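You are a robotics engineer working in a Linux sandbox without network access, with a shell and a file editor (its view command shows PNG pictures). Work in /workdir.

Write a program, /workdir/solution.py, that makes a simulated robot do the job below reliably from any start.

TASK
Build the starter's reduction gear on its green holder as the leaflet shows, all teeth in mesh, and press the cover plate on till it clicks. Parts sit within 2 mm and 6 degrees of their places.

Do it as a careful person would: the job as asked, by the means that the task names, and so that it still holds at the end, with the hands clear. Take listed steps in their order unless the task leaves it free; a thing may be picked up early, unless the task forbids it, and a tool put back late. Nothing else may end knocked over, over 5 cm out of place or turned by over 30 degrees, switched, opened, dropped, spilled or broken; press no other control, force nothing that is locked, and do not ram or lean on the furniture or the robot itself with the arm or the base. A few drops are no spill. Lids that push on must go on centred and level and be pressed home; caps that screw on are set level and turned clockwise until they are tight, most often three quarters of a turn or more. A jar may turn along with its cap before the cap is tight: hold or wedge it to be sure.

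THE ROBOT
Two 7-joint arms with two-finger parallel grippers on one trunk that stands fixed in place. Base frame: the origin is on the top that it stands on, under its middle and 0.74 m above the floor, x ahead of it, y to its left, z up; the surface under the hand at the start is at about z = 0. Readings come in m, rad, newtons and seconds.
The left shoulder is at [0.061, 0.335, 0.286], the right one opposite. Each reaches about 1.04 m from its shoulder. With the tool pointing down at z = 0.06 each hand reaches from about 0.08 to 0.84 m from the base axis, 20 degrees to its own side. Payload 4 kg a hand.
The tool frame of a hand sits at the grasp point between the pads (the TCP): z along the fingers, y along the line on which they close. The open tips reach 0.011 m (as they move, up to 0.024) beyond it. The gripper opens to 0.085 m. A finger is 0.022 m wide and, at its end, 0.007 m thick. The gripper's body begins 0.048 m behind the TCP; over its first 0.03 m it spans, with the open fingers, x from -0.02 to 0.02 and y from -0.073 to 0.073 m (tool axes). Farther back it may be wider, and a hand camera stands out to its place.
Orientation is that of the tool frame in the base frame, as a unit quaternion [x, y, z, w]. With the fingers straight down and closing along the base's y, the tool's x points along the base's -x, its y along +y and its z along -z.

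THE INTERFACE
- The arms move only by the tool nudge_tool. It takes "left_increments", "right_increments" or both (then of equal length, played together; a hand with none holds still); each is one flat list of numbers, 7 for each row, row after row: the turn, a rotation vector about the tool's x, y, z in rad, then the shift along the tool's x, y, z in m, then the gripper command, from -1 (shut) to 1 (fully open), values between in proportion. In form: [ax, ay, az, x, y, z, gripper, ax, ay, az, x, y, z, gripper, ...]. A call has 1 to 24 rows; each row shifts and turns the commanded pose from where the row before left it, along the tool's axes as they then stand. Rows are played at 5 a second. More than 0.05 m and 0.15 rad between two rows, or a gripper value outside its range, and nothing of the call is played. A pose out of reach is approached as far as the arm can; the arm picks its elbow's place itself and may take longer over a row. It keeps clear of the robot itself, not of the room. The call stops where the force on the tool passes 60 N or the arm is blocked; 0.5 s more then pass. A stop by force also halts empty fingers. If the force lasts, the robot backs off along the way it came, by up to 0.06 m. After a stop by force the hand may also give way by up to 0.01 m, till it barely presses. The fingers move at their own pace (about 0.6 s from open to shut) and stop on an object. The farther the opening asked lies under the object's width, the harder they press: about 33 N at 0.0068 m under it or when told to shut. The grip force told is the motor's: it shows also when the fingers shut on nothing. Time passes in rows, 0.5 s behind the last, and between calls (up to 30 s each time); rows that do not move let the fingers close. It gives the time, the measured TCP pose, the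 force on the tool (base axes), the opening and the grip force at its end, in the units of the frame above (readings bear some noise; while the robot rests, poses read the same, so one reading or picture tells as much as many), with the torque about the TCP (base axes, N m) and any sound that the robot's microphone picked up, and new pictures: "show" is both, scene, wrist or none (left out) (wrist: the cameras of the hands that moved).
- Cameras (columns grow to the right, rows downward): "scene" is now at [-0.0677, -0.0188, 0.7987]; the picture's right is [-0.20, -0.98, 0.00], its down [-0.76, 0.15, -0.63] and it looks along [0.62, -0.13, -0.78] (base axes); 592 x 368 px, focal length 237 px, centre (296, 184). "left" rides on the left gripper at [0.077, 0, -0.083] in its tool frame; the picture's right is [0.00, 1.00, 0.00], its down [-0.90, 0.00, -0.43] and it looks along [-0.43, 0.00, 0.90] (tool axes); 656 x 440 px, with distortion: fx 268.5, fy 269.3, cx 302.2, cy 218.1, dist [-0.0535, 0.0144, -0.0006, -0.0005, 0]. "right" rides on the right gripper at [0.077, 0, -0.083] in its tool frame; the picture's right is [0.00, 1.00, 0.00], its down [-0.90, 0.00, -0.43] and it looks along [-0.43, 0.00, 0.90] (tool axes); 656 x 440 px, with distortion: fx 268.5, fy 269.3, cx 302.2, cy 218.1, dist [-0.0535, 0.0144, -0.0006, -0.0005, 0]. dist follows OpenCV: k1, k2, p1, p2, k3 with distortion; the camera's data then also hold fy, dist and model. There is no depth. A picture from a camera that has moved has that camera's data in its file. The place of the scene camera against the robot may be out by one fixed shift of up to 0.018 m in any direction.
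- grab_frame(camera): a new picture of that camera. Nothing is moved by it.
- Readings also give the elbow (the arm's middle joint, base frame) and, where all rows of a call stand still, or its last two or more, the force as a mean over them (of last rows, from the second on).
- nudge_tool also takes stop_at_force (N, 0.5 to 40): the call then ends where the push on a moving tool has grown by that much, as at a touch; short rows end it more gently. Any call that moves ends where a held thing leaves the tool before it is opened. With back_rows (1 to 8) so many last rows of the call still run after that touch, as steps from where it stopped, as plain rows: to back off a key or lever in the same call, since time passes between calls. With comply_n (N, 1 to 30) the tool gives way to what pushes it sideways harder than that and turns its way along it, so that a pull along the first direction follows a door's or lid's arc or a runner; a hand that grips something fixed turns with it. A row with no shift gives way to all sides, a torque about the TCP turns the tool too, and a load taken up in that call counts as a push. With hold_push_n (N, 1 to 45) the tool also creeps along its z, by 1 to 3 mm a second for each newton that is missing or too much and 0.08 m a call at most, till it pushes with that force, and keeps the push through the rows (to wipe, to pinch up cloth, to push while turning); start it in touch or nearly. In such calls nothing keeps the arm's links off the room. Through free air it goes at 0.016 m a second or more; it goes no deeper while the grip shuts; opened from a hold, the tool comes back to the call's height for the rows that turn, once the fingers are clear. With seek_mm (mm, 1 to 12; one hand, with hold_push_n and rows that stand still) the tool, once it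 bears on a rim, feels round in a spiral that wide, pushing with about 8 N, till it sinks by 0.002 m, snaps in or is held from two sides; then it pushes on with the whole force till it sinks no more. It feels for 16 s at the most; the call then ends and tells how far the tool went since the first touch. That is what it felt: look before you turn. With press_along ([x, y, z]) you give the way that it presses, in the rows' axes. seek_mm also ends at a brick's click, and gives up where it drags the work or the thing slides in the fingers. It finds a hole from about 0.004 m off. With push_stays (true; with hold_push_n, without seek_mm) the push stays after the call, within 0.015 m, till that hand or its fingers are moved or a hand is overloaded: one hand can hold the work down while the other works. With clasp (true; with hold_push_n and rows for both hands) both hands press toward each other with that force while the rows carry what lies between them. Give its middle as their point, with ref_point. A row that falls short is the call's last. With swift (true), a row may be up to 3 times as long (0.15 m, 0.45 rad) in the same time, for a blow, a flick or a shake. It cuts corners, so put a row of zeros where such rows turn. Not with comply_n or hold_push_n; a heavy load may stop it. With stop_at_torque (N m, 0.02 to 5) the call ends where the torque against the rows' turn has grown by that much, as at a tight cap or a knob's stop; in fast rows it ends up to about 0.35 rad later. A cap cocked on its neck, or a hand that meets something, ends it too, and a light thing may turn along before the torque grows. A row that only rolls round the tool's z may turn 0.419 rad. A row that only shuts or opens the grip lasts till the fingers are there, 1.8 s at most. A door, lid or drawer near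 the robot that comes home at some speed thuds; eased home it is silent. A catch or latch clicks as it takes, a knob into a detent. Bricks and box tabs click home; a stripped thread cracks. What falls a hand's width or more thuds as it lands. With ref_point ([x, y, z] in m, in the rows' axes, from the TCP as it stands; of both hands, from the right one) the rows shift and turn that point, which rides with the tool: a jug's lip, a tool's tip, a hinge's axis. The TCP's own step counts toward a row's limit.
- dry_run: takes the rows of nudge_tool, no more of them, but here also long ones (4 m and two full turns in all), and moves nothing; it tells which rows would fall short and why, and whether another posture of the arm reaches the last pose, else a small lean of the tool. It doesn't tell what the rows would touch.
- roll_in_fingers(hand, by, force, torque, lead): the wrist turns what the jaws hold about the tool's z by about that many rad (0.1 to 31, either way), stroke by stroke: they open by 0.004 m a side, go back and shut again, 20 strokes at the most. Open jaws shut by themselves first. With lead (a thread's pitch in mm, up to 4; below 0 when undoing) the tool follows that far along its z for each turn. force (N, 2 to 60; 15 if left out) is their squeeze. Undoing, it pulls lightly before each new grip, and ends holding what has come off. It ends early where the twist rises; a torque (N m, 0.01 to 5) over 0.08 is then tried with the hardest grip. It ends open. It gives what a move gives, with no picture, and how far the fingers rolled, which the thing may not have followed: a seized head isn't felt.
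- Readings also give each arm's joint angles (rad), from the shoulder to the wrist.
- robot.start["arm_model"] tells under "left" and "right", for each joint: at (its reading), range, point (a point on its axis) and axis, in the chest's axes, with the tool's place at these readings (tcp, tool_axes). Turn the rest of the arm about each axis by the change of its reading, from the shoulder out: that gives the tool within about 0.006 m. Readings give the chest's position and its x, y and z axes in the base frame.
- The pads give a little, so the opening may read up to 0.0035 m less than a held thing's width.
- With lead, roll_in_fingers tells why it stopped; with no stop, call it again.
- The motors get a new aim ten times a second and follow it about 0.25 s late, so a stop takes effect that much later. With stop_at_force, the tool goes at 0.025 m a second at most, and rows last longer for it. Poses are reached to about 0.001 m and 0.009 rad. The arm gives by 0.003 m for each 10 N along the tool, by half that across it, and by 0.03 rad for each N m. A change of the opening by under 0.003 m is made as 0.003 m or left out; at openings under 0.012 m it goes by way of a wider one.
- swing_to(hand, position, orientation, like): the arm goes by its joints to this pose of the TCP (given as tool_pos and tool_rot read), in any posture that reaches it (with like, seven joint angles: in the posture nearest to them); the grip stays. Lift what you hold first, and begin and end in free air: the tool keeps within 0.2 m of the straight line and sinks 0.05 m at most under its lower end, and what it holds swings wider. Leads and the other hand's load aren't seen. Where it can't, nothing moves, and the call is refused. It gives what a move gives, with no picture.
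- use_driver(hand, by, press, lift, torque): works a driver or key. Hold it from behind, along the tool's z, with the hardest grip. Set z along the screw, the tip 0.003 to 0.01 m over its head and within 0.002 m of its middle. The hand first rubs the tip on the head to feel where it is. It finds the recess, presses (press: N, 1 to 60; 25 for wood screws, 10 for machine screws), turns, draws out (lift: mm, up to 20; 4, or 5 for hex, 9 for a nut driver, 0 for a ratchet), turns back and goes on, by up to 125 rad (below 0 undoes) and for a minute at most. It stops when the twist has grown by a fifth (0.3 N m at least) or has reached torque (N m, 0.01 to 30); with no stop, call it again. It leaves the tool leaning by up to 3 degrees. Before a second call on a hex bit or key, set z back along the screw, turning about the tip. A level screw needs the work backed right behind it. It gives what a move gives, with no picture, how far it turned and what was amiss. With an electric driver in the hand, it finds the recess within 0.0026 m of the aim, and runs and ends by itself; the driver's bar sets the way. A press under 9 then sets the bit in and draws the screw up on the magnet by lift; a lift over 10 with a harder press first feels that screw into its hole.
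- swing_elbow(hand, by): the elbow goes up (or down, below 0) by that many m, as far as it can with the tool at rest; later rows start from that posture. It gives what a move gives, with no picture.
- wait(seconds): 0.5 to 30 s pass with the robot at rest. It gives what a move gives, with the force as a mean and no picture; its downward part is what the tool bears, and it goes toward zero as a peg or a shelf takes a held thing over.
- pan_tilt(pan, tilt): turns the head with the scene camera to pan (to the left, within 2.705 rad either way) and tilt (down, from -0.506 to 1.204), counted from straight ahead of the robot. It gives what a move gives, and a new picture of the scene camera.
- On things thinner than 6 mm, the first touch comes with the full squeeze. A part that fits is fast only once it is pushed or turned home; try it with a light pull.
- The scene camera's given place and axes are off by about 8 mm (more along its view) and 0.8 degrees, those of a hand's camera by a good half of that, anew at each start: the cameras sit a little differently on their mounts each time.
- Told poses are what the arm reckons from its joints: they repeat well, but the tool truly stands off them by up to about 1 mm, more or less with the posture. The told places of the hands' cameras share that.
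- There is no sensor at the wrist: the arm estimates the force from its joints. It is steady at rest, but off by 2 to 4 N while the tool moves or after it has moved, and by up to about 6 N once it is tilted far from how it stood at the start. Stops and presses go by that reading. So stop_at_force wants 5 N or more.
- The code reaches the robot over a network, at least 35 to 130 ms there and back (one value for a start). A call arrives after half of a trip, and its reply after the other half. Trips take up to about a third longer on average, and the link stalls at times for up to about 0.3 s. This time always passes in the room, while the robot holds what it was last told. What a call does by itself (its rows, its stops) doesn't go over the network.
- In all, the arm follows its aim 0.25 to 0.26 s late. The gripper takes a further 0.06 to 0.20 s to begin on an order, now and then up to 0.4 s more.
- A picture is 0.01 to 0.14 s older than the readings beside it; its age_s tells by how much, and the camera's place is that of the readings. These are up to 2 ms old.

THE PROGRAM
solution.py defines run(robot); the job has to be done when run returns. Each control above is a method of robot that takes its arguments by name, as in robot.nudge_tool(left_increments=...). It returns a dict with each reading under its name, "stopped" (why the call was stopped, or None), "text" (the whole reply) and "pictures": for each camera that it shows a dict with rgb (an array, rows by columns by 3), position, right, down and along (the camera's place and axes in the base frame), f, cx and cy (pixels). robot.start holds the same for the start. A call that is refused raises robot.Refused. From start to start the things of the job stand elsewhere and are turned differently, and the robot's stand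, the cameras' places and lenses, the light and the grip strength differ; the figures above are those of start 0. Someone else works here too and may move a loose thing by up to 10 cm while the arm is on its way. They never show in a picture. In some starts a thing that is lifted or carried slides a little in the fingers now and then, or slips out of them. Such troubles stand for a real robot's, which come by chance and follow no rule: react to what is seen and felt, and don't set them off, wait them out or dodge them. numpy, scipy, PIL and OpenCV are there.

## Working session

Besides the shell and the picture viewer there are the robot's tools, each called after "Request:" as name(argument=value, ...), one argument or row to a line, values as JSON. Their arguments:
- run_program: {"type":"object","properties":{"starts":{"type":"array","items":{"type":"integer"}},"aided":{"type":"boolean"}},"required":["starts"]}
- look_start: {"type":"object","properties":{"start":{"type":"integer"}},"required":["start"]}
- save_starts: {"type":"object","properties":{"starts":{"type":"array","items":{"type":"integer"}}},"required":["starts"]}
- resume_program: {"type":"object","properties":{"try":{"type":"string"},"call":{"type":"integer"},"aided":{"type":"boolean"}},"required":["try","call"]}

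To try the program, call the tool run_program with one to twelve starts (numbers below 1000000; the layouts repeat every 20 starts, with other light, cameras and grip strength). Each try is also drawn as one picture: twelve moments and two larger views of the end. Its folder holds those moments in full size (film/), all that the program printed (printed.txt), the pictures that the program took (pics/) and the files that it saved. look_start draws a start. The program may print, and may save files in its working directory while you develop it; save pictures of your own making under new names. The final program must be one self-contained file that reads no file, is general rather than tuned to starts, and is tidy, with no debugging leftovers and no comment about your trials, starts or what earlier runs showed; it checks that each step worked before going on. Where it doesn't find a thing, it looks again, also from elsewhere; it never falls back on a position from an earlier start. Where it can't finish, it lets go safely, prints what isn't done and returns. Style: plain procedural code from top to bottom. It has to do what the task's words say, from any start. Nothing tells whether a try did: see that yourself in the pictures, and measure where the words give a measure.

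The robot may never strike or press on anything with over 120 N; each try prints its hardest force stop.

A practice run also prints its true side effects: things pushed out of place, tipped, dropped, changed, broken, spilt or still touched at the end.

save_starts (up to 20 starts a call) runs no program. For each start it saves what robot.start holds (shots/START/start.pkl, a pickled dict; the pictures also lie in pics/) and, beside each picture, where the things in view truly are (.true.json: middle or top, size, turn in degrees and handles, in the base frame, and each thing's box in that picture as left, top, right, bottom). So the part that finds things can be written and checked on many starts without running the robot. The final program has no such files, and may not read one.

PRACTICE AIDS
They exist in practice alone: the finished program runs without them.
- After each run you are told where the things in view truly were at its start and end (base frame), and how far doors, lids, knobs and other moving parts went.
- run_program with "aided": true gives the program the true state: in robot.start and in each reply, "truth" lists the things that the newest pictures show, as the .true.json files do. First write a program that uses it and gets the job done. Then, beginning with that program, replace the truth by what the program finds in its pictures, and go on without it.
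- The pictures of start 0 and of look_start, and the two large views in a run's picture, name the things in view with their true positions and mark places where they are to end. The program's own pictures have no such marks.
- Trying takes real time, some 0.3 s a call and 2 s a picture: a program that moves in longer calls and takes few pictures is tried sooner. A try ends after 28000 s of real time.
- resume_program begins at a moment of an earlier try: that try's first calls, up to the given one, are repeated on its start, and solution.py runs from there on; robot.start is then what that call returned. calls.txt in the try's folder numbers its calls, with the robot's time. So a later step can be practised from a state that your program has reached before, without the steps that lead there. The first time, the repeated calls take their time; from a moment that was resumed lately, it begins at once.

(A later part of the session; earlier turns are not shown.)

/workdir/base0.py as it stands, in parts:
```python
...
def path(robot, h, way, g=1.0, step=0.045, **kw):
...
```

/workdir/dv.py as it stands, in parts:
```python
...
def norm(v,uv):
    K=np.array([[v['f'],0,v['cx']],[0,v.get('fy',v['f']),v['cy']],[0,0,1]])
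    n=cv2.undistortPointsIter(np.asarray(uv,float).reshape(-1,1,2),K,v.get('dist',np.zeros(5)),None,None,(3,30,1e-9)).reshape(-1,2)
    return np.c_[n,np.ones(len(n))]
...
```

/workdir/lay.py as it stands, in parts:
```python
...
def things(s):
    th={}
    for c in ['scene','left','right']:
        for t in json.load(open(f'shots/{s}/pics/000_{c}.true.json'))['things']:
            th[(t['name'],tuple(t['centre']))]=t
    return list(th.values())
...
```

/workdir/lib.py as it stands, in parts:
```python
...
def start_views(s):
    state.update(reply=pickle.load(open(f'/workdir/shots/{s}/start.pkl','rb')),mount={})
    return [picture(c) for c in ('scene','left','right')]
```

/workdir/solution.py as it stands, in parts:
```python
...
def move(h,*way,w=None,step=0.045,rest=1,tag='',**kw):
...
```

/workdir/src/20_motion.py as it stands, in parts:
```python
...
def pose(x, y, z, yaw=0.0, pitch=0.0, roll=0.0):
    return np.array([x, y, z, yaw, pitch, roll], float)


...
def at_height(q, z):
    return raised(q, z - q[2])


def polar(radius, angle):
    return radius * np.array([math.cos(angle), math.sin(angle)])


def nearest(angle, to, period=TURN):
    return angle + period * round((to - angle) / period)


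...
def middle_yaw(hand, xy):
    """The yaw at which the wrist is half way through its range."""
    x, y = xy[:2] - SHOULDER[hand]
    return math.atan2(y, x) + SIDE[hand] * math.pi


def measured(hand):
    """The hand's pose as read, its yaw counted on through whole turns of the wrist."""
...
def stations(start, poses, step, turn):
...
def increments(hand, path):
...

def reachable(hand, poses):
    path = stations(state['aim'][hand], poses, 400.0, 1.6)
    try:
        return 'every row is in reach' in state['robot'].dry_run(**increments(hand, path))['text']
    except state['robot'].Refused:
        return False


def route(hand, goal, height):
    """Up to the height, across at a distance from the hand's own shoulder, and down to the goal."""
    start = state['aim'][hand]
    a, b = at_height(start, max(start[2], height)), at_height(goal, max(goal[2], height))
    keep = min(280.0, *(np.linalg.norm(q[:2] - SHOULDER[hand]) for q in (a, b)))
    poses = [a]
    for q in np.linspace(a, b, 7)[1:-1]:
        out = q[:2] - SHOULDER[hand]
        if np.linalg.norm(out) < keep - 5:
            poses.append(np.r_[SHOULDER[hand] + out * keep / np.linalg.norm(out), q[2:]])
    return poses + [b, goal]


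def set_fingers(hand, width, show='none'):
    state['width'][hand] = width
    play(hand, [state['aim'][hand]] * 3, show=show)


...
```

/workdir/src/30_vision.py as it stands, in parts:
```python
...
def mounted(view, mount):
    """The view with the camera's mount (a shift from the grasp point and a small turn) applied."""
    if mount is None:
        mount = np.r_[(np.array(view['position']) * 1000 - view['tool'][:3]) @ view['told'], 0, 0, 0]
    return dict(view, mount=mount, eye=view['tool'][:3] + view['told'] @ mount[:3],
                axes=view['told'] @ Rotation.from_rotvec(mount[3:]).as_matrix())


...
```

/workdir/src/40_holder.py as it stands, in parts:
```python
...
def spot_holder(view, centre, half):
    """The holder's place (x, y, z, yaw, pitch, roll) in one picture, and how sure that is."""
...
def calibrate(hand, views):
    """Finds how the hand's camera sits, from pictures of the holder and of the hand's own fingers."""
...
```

View /workdir/pics/s.png

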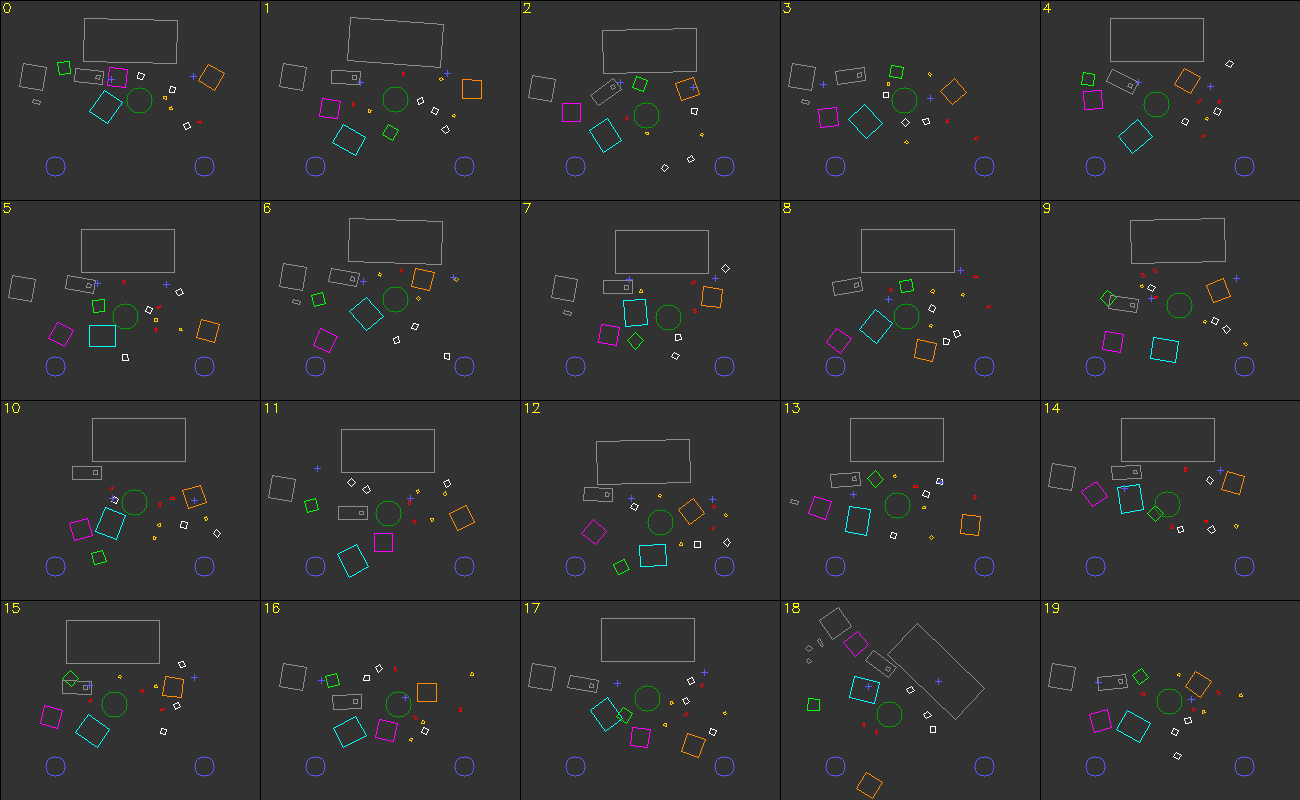

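```bash
cd /workdir && ls ex && tail -n 60 ex/e3.py ex/e4.py ex/e6.py ex/e7.py ex/e8.py ex/e9.py ex/e10.py ex/e11.py | cut -c1-220
```

```text
e1.py
e10.py
e11.py
e2.py
e3.py
e4.py
e5.py
e6.py
e7.py
e8.py
e9.py
==> ex/e3.py <==
def run(robot):
    begin(robot,{'left':0.6,'right':-1})
    h='left'
    c=(0.50394,0.29613); cy=1.7038
    H=(0.35709,-0.03868)
    q=Q(*c,0.058+tip(0.052),cy-math.pi/2)
    move(h,at(AIM[h],0.15),at(q,0.15),dz(q,0.035),w=0.066,show='wrist')
    settle(h,dz(q,0.035),0.0005,n=3)
    move(h,q,step=0.01,stop_at_force=10,show='wrist')
    grip(h,0.04,show='wrist')
    g=reading(h,q[3])
    move(h,dz(q,0.12),step=0.02,show='wrist',rest=2)
    t=Q(*H,q[2]+0.075,q[3])
    move(h,at(t,q[2]+0.12),t,show='wrist',rest=2)
    settle(h,t,0.0005,n=3)
    move(h,at(t,q[2]+0.036),step=0.004,stop_at_force=8,show='wrist')
    grip(h,0.060,show='wrist')
    look(h,(*H,0.092),0.135,0,ang=0.0,w=0.085)
    fit([pic(h)],lambda p:put(M['carrier'],*p),[*H,cy,0.010])

==> ex/e4.py <==
def run(robot):
    begin(robot,{'left':0.0,'right':-1})
    move('left',Q(0.35,0.35,0.3,0.5))
    h='right'
    H=(0.357,-0.039)
    look(h,(*H,0.092),0.135,-0.5,ang=0.0,safe=0.2)
    K=fit([pic(h)],lambda p:put(M['case'],*p),[*H,0,0.048])
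    look(h,(0.227,-0.09,0.014),0.10,-0.25,ang=0.0,safe=0.2)
    d=locate([pic(h)],'damper',0.227,-0.09,math.radians(-13))
    q=Q(d[0],d[1],0.014-0.005+tip(0.012),d[2]-math.pi/2)
    move(h,at(AIM[h],0.07),at(q,0.07),dz(q,0.012),w=0.018,show='wrist')
    settle(h,dz(q,0.012),0.0005,n=3)
    move(h,q,step=0.01,show='wrist')
    grip(h,0.0,show='wrist')
    g=reading(h,q[3])
    off=frame(g).T@(np.array([d[0],d[1],0.014])-g[:3]); print('off',off*1000); off[1]=0
    move(h,at(q,0.16),show='wrist')
    p=pol(K,0.04295,K[2]+math.pi)
    t=Q(*p,0.092+0.014,K[2]-math.pi/2); t[:3]-=frame(t)@off
    move(h,at(t,0.16),dz(t,0.003),show='wrist')
    for dx,dy in [(0,0),(0.8,0),(0,0.8),(-0.8,0),(0,-0.8),(1.3,0),(0,1.3),(-1.3,0),(0,-1.3),(0,0)]:
        u=t+np.array([dx,dy,0,0,0,0])/1000
        move(h,dz(u,0.003))
        a=reading(h,t[3])
        move(h,dz(u,-0.006),step=0.002,stop_at_force=6)
        b=reading(h,t[3])
        print('TRY',dx,dy,'before',np.round((a-t)*1000,1),'after',np.round((b-t)*1000,1),S['r']['stopped'] is not None)
        move(h,dz(u,0.003),step=0.005)
    move(h,show='wrist')

==> ex/e6.py <==
def run(robot):
    begin(robot,{'left':0.5,'right':-1.5})
    move('right',at(AIM['right'],0.25),Q(0.35,-0.4,0.33,-1.5),Q(0.25,-0.55,0.33,-2.0),Q(0.06,-0.61,0.33,-2.8))
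    h='left'
    for (x,y,a),pk in (((0.201,0.079,math.radians(-158)),math.radians(60)),((0.26,-0.311,math.radians(170)),math.radians(-60))):
        K=see_case(h,0.3)
        d=see(h,'damper',x,y,a,0.3,0.014)
        yaw=(d[2]+math.pi/2+0.8)%math.pi-0.8
        off=take(h,'damper',d,0.014,0.005,0.008,yaw)
        insert(h,off,pol(K,0.04295,K[2]+pk),0.092+0.014,(K[2]+pk+math.pi/2+0.8)%math.pi-0.8,0.007)
        leave(h,0.014)
    K=see_case(h,0.3)
    d=see(h,'ring',0.463,0.056,math.radians(-186),1.57,0.014)

==> ex/e7.py <==
def run(robot):
    begin(robot,{'left':1.57,'right':-2.8})
    h='left'
    K=see_case(h,0.3)
    see(h,'damper',0.152,0.053,0,0.3,0.014); v=pic(h); best=[]
    for a in np.arange(0,3.1,0.3):
        x=locate([v],'damper',0.152,0.053,a); best.append((S['score'],tuple(x)))
    d=np.array(max(best)[1]); pk=math.radians(60)
    off=take(h,'damper',d,0.014,0.005,0.008,(d[2]+math.pi/2+0.8)%math.pi-0.8)
    insert(h,off,pol(K,0.04295,K[2]+pk),0.092+0.014,(K[2]+pk+math.pi/2+0.8)%math.pi-0.8,0.007)
    leave(h,0.014)
    K=see_case(h,0.3)
    d=see(h,'ring',0.4675,0.056,math.radians(-186),1.57,0.014)
    yaw=d[2]+math.pi*2-2*math.pi/3
    off=take(h,'ring',d,0.014,0.005,0.070,yaw)
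    insert(h,off,K[:2],0.092+0.014,K[2]+math.radians(60),0.008)
    leave(h,0.076)
    K=see_case(h,0.3)
    fit([pic(h)],lambda p:put(M['ring'],*p),[*K[:2],math.pi,0.078])

==> ex/e8.py <==
def pins(h,cy):
    K=see_case(h,0.3)
    c=fit([pic(h)],lambda p:put(mm(np.vstack([circle(25.6,77,60),circle(3.3,77,12),three(circle(2.2,91,10,(18.75,0)))])),*p),[*K[:2],cy,0],prior=np.array([.01,.01,.3,1e-6]),tag='carrier')
    return K,c
def run(robot):
    begin(robot,{'left':0.3,'right':-2.8})
    h='left'; cy=1.571
    for k,(x,y) in enumerate(((0.37,-0.158),(0.322,-0.183),(0.193,-0.181))):
        K,c=pins(h,cy); cy=c[2]
        d=see(h,'bush',x,y,0,0.3,0.012)
        off=take(h,'bush',d,0.012,0.004,0.011,0.3)
        a=cy+k*2*math.pi/3
        insert(h,off,pol(c,0.01875,a)+np.array([0.0008*k,0]),0.091+0.012,0.3,0.006)
        leave(h,0.017)
    for k,(x,y,t) in enumerate(((0.467,-0.048,75),(0.406,-0.19,170),(0.243,-0.255,-161))):
        K,c=pins(h,cy); cy=c[2]
        d=see(h,'planet',x,y,0,0.3,0.012)
        ph,m=harmonic(pic(h),d,0.0115,0.0103,0.0115,18); print('phase',math.degrees(ph)%20,t%20,m)
        P=math.pi/9
        yaw=ph+P/2-math.pi/2; yaw+=P*round((0.3-yaw)/P)
        off=take(h,'planet',d,0.012,0.004,0.0245,yaw)
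        a=cy+k*2*math.pi/3
        ap=a-(48*(a-K[2]-math.pi)-math.pi)/18
        yaw=ap+P/2-math.pi/2; yaw+=P*round((0.3-yaw)/P)
        insert(h,off,pol(c,0.01875,a),0.092+0.012,yaw+(0,0.05,0.1)[k],0.007)
        leave(h,0.031)
    K,c=pins(h,cy)

==> ex/e9.py <==
def pins(h,cy):
    K=see_case(h,0.3)
    c=fit([pic(h)],lambda p:put(mm(np.vstack([circle(3.3,77,12),three(circle(5.5,89,20,(18.75,0)))])),*p),[*K[:2],cy,0],prior=np.array([.01,.01,.3,1e-6]),tag='carrier')
    return K,c
def run(robot):
    begin(robot,{'left':0.3,'right':-2.8})
    h='left'; cy=1.63
    K,c=pins(h,cy); cy=c[2]; v=pic(h)
    for k in range(3):
        a=cy+k*2*math.pi/3
        ap=a-(48*(a-K[2]-math.pi)-math.pi)/18
        ph,m=harmonic(v,pol(c,0.01875,a),0.0885,0.0103,0.0115,18)
        sun=a-(math.pi-18*(a+math.pi-ph))/12
        print('planet',math.degrees(ph)%20,math.degrees(ap)%20,m,'sun',math.degrees(sun)%30)
    sun=cy-(math.pi-18*(cy+math.pi-(cy-(48*(cy-K[2]-math.pi)-math.pi)/18)))/12
    print('sun wanted',math.degrees(sun)%30)
    look(h,(0.463,0.144,0.101),0.13,1.2,ang=0.0,safe=0.19,w=0.085)
    d=locate([pic(h)],'sun',0.463,0.144)
    ph,m=harmonic(pic(h),d,0.0755,0.0072,0.0083,12); print('phase',math.degrees(ph)%30,-95%30,m)
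    off=take(h,'sun',d,0.101,0.018,0.012,1.2)
    move(h,at(AIM[h],0.2),show='wrist')
    yaw=1.2+sun-ph; P=math.pi/6; yaw+=P*round((0.3-yaw)/P)
    t=insert(h,off,c[:2],0.089+0.038,yaw,0.015)
    leave(h,0.02)
    K,c=pins(h,cy)
    look(h,(0.462,-0.367,0.007),0.2,-0.5,ang=0.0,safe=0.19,w=0.085)
    d=locate([pic(h)],'cover',0.462,-0.367)

==> ex/e10.py <==
def run(robot):
    begin(robot,{'left':0,'right':-2.8})
    move('left',Q(0.35,0.35,0.3,0.5))
    h='right'
    move(h,Q(0.25,-0.55,0.33,-2.0),Q(0.35,-0.4,0.3,-1.0))
    look(h,(0.462,-0.367,0.007),0.15,-0.5,ang=0.0,safe=0.19,w=0.085)
    d=locate([pic(h)],'cover',0.4612,-0.366)
    K=see_case(h,-0.5)
    off=take(h,'cover',d,0.013,0.008,0.032,-0.5)
    move(h,at(AIM[h],0.25),show='both')
    t=Q(*K[:2],0.092+0.013,-0.5); t[:3]-=frame(t)@off
    move(h,at(t,0.2),dz(t,0.03),show='wrist')
    settle(h,dz(t,0.03),0.0005,n=3)
    r=move(h,dz(t,-0.006),step=0.002,stop_at_force=6,show='wrist')
    print('INS',np.round((reading(h,-0.5)-t)*1000,1),r['text'][-300:])
    for f in (10,15,20,25,30,35,40):
        r=move(h,hold_push_n=f,rest=6); AIM[h]=reading(h,-0.5)
        print('PUSH',f,np.round((reading(h,-0.5)-t)*1000,1),[k for k in r if not k.startswith(('left_','right_'))])
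    leave(h,0.045)
    K=see_case(h,-0.5)

==> ex/e11.py <==
def run(robot):
    begin(robot)
    move('left',Q(0.33,0.15,0.25,0))
    # right camera looks along +y, level
    move('right',Q(0.33,-0.2,0.33,math.pi/2))
    move('right',Q(0.33,-0.06,0.36,math.pi/2,1.126,0),show='wrist')
    out=[]
    for yaw,w in ((0,0.085),(-1.5708+math.pi,0.085),(-1.5708+math.pi,0.02),(-1.5708+math.pi,0.05)):
        move('left',Q(0.33,0.15,0.25,yaw),w=w,rest=3)
        v=robot.grab_frame(camera='right')['pictures']['right']
        out.append((v,reading('left'),w))
    pickle.dump(out,open('g.pkl','wb'))
```

```bash
cd /workdir && python - <<'E'
from lay import *
for s in range(20):
    v=start_views(s); pl,sure=spot_holder(v[0],(320,0),300)
    R=Rotation.from_euler('z',pl[3]).as_matrix()[:2,:2]
    out=[]
    for t in things(s):
        if t['name'] in('gear leaflet','planet carrier','wooden shaft block','sun gear'):
            c=np.array(t['centre'])*1000
            out.append(f"{t['name'][-7:]} {((c[:2]-pl[:2])@R).round().astype(int)} z{c[2]:.0f} y{t['yaw']:.0f}"+(f" TILT{t['tilt']}" if t['tilt'] else ''))
    print(s,pl[[0,1,3]].round(1),' | '.join(sorted(out)))
E
```

```text
0 [358.8 -40.6   0. ] carrier [145 337] z40 y7 | leaflet [266  39] z133 y-91 | t block [107 225] z32 y-95 | un gear [104 185] z80 y-95
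1 [361.1 -25.2   6.3] carrier [-149   21] z40 y59 | leaflet [258   2] z133 y-94 | t block [101 225] z32 y-91 | un gear [101 186] z80 y-91
2 [290.   17.3   6.3] carrier [142  28] z40 y-109 | leaflet [291 -17] z133 y-89 | t block [106 180] z32 y-55 | un gear [129 148] z80 y-55
3 [357.   23.6   0. ] carrier [128  35] z40 y80 | t block [112 242] z32 y-82 | un gear [118 202] z80 y-82
4 [341.7  59.6   6.3] carrier [112 309] z40 y-97 | leaflet [289   1] z133 y-90 | t block [100 154] z32 y-117 | un gear [ 82 119] z80 y-117
5 [286.3  20.5   6.3] carrier [ 44 120] z40 y-177 | leaflet [295  -4] z133 y-90 | t block [139 206] z32 y-99 | un gear [134 166] z80 y-99
6 [362.7 -23.    6.3] carrier [  2 343] z40 y-75 | leaflet [261  -3] z133 y-92 | t block [ 99 230] z32 y-100 | un gear [ 93 191] z80 y-100
7 [281.  -82.2   6.3] carrier [-104  147] z40 y-45 | leaflet [296  24] z133 y-90 | t block [138 226] z32 y-90 | un gear [138 186] z80 y-90
8 [284.4  15.1   0. ] carrier [138   0] z18 y-169 TILT71 | leaflet [297  -6] z133 y-90 | t block [137 264] z32 y-81 | un gear [144 225] z80 y-81
9 [335.7 -42.8   6.3] carrier [ 35 321] z43 y-132 TILT2 | leaflet [290   5] z133 y-89 | t block [  7 252] z32 y-97 | un gear [  3 212] z80 y-97
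10 [350.3 -21.1   0. ] carrier [-247  164] z40 y-164 | leaflet [280 -22] z133 y-90 | t block [135 215] z32 y-90 | un gear [135 175] z80 y-90
11 [298.2   7.5   6.3] carrier [ 38 346] z40 y108 | leaflet [283   2] z133 y-90 | t block [  4 159] z32 y-90 | un gear [  4 119] z80 y-90
12 [260.3 -45.3  -0. ] carrier [-203  172] z40 y115 | leaflet [270  75] z133 y-89 | t block [122 278] z32 y-91 | un gear [122 239] z80 y-91
13 [336.2  57.5   6.3] carrier [118  97] z40 y43 | leaflet [295   2] z133 y-90 | t block [114 232] z32 y-85 | un gear [119 193] z80 y-85
14 [341.8  11.    6.3] carrier [-43  54] z40 y-138 | leaflet [289   0] z133 y-90 | t block [141 185] z32 y-87 | un gear [144 146] z80 y-87
15 [338.5  68.1   6.3] carrier [119 199] z41 y-132 TILT9 | leaflet [284   7] z133 y-90 | t block [ 78 171] z32 y-91 | un gear [ 78 132] z80 y-91
16 [341.3 -39.9   6.3] carrier [103 300] z40 y-76 | t block [  7 233] z32 y-88 | un gear [ 10 194] z80 y-88
17 [366.5  13.    0. ] carrier [-74 100] z18 y-122 TILT72 | leaflet [264  -3] z133 y-90 | t block [ 66 288] z32 y-100 | un gear [ 59 249] z80 y-100
18 [294.7  90.4   5.5] carrier [-213  273] z40 y177 | leaflet [284 -11] z133 y-134 | t block [130 191] z32 y-127 | un gear [136 151] z80 y-127
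19 [355.3   2.4   0. ] carrier [114 128] z40 y39 | t block [ 88 256] z32 y-84 | un gear [ 92 217] z80 y-84
```

```bash
cd /workdir && cat > src/50_survey.py <<'E'
# ---------------------------------------------------------------- looking about

def by_holder(x, y):
    holder = state['holder']
    return holder[:2] + polar(x, holder[3]) + polar(y, holder[3] + TURN / 4)


def camera_over(xy, z, yaw):
    """The pose at this height that brings the hand's camera right over the point."""
    return pose(*(xy[:2] + polar(77, yaw)), z, yaw)


def park(hand):
    xy = SHOULDER[hand] + polar(280, state['holder'][3] + SIDE[hand] * TURN / 4)
    return move(hand, route(hand, pose(*xy, 330, middle_yaw(hand, xy) - SIDE[hand] * 1.9), 300))


def take_turn(hand):
    """Gets the other arm out of the way of this one."""
    if state.get('at work') != hand:
        park(OTHER[hand])
    state['at work'] = hand


def look(hand, q, height=SKY):
    """The picture that the hand's camera takes at the pose, or None if it doesn't get there."""
    way = route(hand, q, height)
    if reachable(hand, way) and move(hand, way, show='wrist'):
        return picture(hand)
    return None


def find_holder():
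    """Looks for the holder in the pictures at hand, then with the head turned this way and that."""
    views = [picture(camera) for camera in state['reply']['pictures']]
    for pan in (0.0, 0.6, -0.6, None):
        place, sure = max((spot_holder(view, (320, 0), 400) for view in views), key=lambda found: found[1])
        if sure > 0.5:
            state['holder'] = np.r_[place[:2], 0, nearest(place[3], 0)]
            return True
        if pan is not None:
            state['reply'] = state['robot'].pan_tilt(pan=pan, tilt=1.0)
            views = [picture('scene')]
    return False


def survey(hand):
    """Takes pictures of the hand's side of the table and all round the holder, and finds the camera's mount."""
    side, middle = SIDE[hand], middle_yaw(hand, state['holder'])
    take_turn(hand)
    views = []
    for turn, z, back in ((-2.3, 265, 30), (-1.5, 140, 0), (-0.8, 265, -30), (0.0, 140, 60), (0.8, 265, 30),
                          (1.6, 140, 0), (2.3, 265, -30)):
        yaw = middle + side * turn
        views.append(look(hand, camera_over(state['holder'][:2] - polar(back, yaw), z, yaw)))
    calibrated = calibrate(hand, [view for view in views if view])
    for q in (pose(190, side * 90, 265, side * 2.6), pose(340, side * 330, 265, side * 2.7),
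              camera_over(by_holder(40, side * 280), 265, state['holder'][3] + side * TURN / 4)):
        if (q[:2] - state['holder'][:2]) @ polar(1, state['holder'][3]) < 170:
            views.append(look(hand, q, 265))
    state['views'] += [mounted(view, state['mount'].get(hand)) for view in views if view]
    return calibrated


E
cat > src/90_run.py <<'E'
def begin(robot):
    state.clear()
    state.update({'robot': robot, 'reply': robot.start, 'heard': '', 'mount': {}, 'holder seen by': {}, 'views': []})
    state['aim'] = {hand: measured(hand) for hand in HANDS}
    state['width'] = {hand: OPEN for hand in HANDS}


E
mkdir -p dev; cat > dev/survey.py <<'E'
import pickle,time
np.set_printoptions(suppress=True,precision=2,linewidth=170)
_play=play
def play(hand,path,**o):
    r=_play(hand,path,**o); m=measured(hand)
    if r or np.abs(m-path[-1])[:3].max()>2.5 or np.abs(m-path[-1])[3:].max()>0.03: print('MISS',hand,path[-1],m-path[-1],r,state['reply'][hand+'_joint angles'])
    return r
_picture=picture
def picture(c):
    v=_picture(c); v['truth']=state['reply'].get('truth'); return v
_look=look
def look(hand,q,height=SKY):
    v=_look(hand,q,height)
    if v is None: print('NOLOOK',hand,q)
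    return v
def run(robot):
    begin(robot)
    print(find_holder(),state['holder'])
    for h in HANDS:
        t=time.process_time(); print(h,survey(h),state['mount'].get(h,0)*np.array([1,1,1,1000,1000,1000]),state['holder seen by'].get(h),round(time.process_time()-t))
    d={k:state[k] for k in ('mount','holder seen by','holder')}
    d['views']=[{k:x for k,x in v.items() if k not in('tones',)} for v in state['views']]
    pickle.dump(d,open('survey.pkl','wb'))
E
cat > build.sh <<'E'
#!/bin/bash
cd /workdir
cat src/[0-9]*.py > solution.py
for f in "$@"; do cat dev/$f.py >> solution.py; done
python -c "import ast;ast.parse(open('solution.py').read())" && wc -l solution.py
E
chmod +x build.sh; ./build.sh survey
```

```text
506 solution.py
```

Request:
run_program(
  starts=[0,18],
  aided=true,
)

```text
start 0: the program ran to its end; ended at 86 s after 44 calls; force stops 0; side effects: none; picture: runs/020_start0/film.png
truly, at the start (base frame, m): gear case middle [0.328, 0.108, 0.022], turned -125.0 degrees; planet carrier middle [0.504, 0.296, 0.04], turned 7.0 degrees; ring gear middle [0.463, 0.056, 0.007], turned -96.0 degrees; sun gear middle [0.463, 0.144, 0.08], turned -95.0 degrees; planet bush middle [0.37, -0.158, 0.006], turned -1.0 degrees; planet gear middle [0.467, -0.048, 0.006], turned 75.0 degrees; planet bush middle [0.322, -0.183, 0.006], turned -165.0 degrees; planet gear middle [0.243, -0.255, 0.006], turned -161.0 degrees; gear damper middle [0.26, -0.311, 0.007], turned 170.0 degrees; planet gear middle [0.406, -0.19, 0.006], turned 170.0 degrees; cover plate middle [0.462, -0.367, 0.007], turned -30.0 degrees; wooden shaft block middle [0.466, 0.184, 0.032], turned -95.0 degrees; gear leaflet middle [0.625, -0.002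, 0.133], turned -91.0 degrees; end cover middle [0.462, 0.435, 0.024], turned -100.0 degrees; blue regulator middle [0.352, 0.421, 0.01], turned -102.0 degrees
truly, at the end (base frame, m): gear case middle [0.328, 0.108, 0.022], turned -125.0 degrees; planet carrier middle [0.504, 0.296, 0.04], turned 7.0 degrees; ring gear middle [0.463, 0.056, 0.007], turned -96.0 degrees; sun gear middle [0.463, 0.144, 0.08], turned -95.0 degrees; planet gear middle [0.243, -0.255, 0.006], turned -161.0 degrees; gear damper middle [0.26, -0.311, 0.007], turned 170.0 degrees; cover plate middle [0.462, -0.367, 0.007], turned -30.0 degrees; bearing sleeve middle [0.277, 0.625, 0.005], turned -90.0 degrees; housing nut middle [0.292, 0.57, 0.006], turned -90.0 degrees; terminal nut middle [0.247, 0.455, 0.005], turned -90.0 degrees; housing nut middle [0.297, 0.525, 0.006], turned -90.0 degrees; terminal bush middle [0.297, 0.44, 0.012], turned -90.0 degrees; large bearing middle [0.347, 0.625, 0.006], turned -90.0 degrees; terminal cap middle [0.257, 0.4, 0.008], turned -90.0 degrees; small bearing middle [0.352, 0.56, 0.004], turned -90.0 degrees; brush box middle [0.35, 0.488, 0.01], turned -75.0 degrees
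True [358.8  -40.65   0.     0.  ]
left True [   6.4   -36.33 -106.24    0.14   -6.46   -0.42] [357.22 -39.78  -0.55   0.  ] 8
right True [  -3.96  -31.56 -112.46    6.      6.79    9.35] [357.03 -39.31  -0.7    0.  ] 8

start 18: the program ran to its end; ended at 53 s after 32 calls; force stops 0; side effects: none; picture: runs/020_start18/film.png
truly, at the start (base frame, m): gear case middle [0.404, 0.206, 0.022], turned 167.0 degrees; planet carrier middle [0.339, 0.434, 0.04], turned 177.0 degrees; ring gear middle [0.613, 0.242, 0.007], turned 40.0 degrees; sun gear middle [0.498, 0.1, 0.08], turned -127.0 degrees; gear damper middle [0.248, 0.208, 0.007], turned -83.0 degrees; planet gear middle [0.292, -0.078, 0.006], turned -142.0 degrees; gear damper middle [0.215, 0.151, 0.007], turned -74.0 degrees; planet gear middle [0.227, -0.104, 0.006], turned 180.0 degrees; planet gear middle [0.406, -0.003, 0.006], turned -55.0 degrees; cover plate middle [-0.025, 0.182, 0.007], turned -122.0 degrees; gear leaflet middle [0.487, -0.119, 0.133], turned -134.0 degrees; wooden shaft block middle [0.522, 0.132, 0.032], turned -127.0 degrees; blue regulator middle [0.617, 0.402, 0.01], turned -147.0 degrees; terminal cap middle [0.535, 0.455, 0.008], turned -135.0 degrees; end cover middle [0.705, 0.334, 0.024], turned -145.0 degrees; terminal bush middle [0.592, 0.455, 0.012], turned -135.0 degrees
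truly, at the end (base frame, m): gear case middle [0.404, 0.206, 0.022], turned 167.0 degrees; planet carrier middle [0.339, 0.434, 0.04], turned 177.0 degrees; ring gear middle [0.613, 0.242, 0.007], turned 40.0 degrees; sun gear middle [0.498, 0.1, 0.08], turned -127.0 degrees; planet gear middle [0.292, -0.078, 0.006], turned -142.0 degrees; planet gear middle [0.227, -0.104, 0.006], turned 180.0 degrees; planet gear middle [0.406, -0.003, 0.006], turned -55.0 degrees; cover plate middle [-0.025, 0.182, 0.007], turned -122.0 degrees; orange t-shirt middle [-0.356, -0.556, 0.002], its own corners (two of the hem, then the upper outer ends) [[-0.789, -0.651, 0.002], [-0.428, -0.994, 0.002], [0.032, -0.673, 0.001], [-0.493, -0.175, 0.001]], the middle of its top edge [-0.14, -0.329, 0.002], 100% lying open; terminal cap middle [0.535, 0.455, 0.008], turned -135.0 degrees; terminal nut middle [0.567, 0.501, 0.005], turned -135.0 degrees
True [294.69  90.36   0.    -0.79]
left True [  -1.36  -33.85 -106.36    2.66   -5.86   -2.44] [294.71  73.17  -1.06  -0.78] 8
NOLOOK right [340.48 100.93 265.     0.23   0.     0.  ]
NOLOOK right [359.38  48.61 140.    -0.57   0.     0.  ]
NOLOOK right [326.07 -11.93 265.    -1.27   0.     0.  ]
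NOLOOK right [286.5   75.46 140.    -2.07   0.     0.  ]
NOLOOK right [249.37  77.9  265.    -2.87   0.     0.  ]
NOLOOK right [228.31 129.39 140.    -3.67   0.     0.  ]
NOLOOK right [259.08 191.27 265.    -4.37   0.     0.  ]
NOLOOK right [190.  -90.  265.   -2.6   0.    0. ]
NOLOOK right [  69.14 -189.24  265.     -2.36    0.      0.  ]
right False [0 0 0 0 0 0] None 0
```

```bash
cd /workdir && cat runs/020_start18/calls.txt | tail -22 | cut -c1-250
```

```text
11 22.0 s dry_run
12 24.6 s nudge_tool
13 24.7 s dry_run
14 27.1 s nudge_tool
15 27.2 s dry_run
16 29.4 s nudge_tool
17 37.7 s dry_run
18 41.9 s nudge_tool
19 42.0 s dry_run
20 45.2 s nudge_tool
21 45.3 s dry_run
22 49.3 s nudge_tool
23 52.4 s nudge_tool
24 52.5 s dry_run
25 52.6 s dry_run
26 52.7 s dry_run
27 52.8 s dry_run
28 52.9 s dry_run
29 53.0 s dry_run
30 53.1 s dry_run
31 53.2 s dry_run
32 53.3 s dry_run
```

View /workdir/runs/020_start18/film.png

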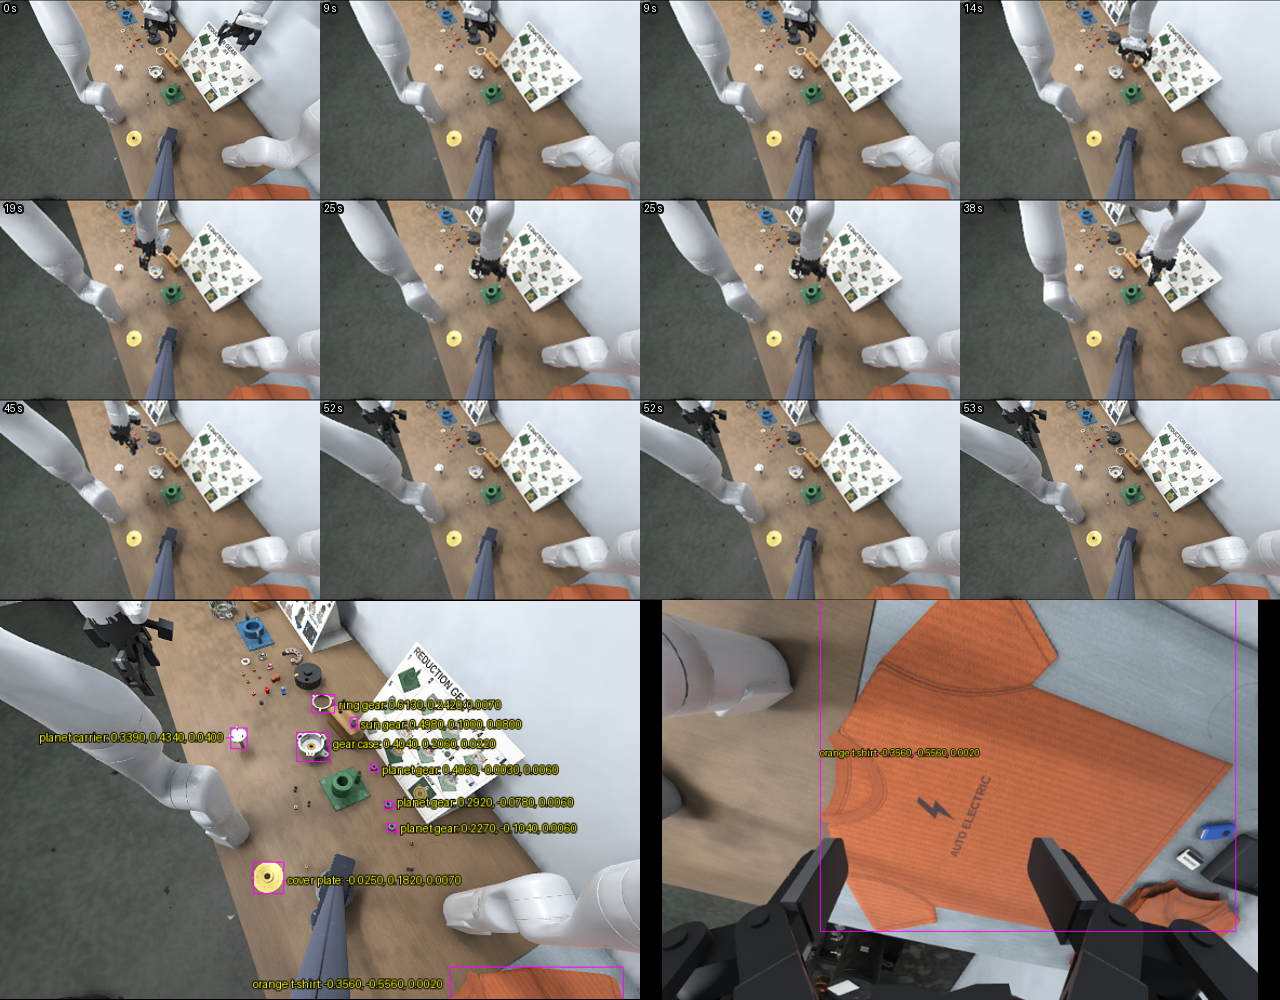

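```bash
cd /workdir && python - <<'E'
s=open('src/20_motion.py').read()
a=s.index('def route('); b=s.index('def set_fingers')
s=s[:a]+'''def route(hand, goal, height):
    """Up to the height, across to above the goal and down to it; round the hand's own shoulder, if that is near."""
    start = state['aim'][hand]
    across = np.linspace(at_height(start, max(start[2], height)), at_height(goal, max(goal[2], height)), 7)
    out = across[:, :2] - SHOULDER[hand]
    radius, bearing = np.linalg.norm(out, axis=1), np.arctan2(out[:, 1], out[:, 0])
    if radius.min() > min(280, radius[0], radius[-1]) - 5:
        return [across[0], across[-1], goal]
    across[:, :2] = SHOULDER[hand] + [polar(*place) for place in np.linspace((radius[0], bearing[0]),
                                                                             (radius[-1], bearing[-1]), 7)]
    return [*across, goal]


'''+s[b:]
open('src/20_motion.py','w').write(s)
s=open('dev/survey.py').read()
s=s.replace("_picture=picture","""def reachable(hand, poses):
    path = stations(state['aim'][hand], poses, 400.0, 1.6)
    try:
        t=state['robot'].dry_run(**increments(hand, path))['text']
    except state['robot'].Refused as e:
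        t=str(e)
    if 'every row is in reach' not in t: print('DRY',t[:300])
    return 'every row is in reach' in t
_picture=picture""")
open('dev/survey.py','w').write(s)
E
./build.sh survey
```

```text
514 solution.py
```

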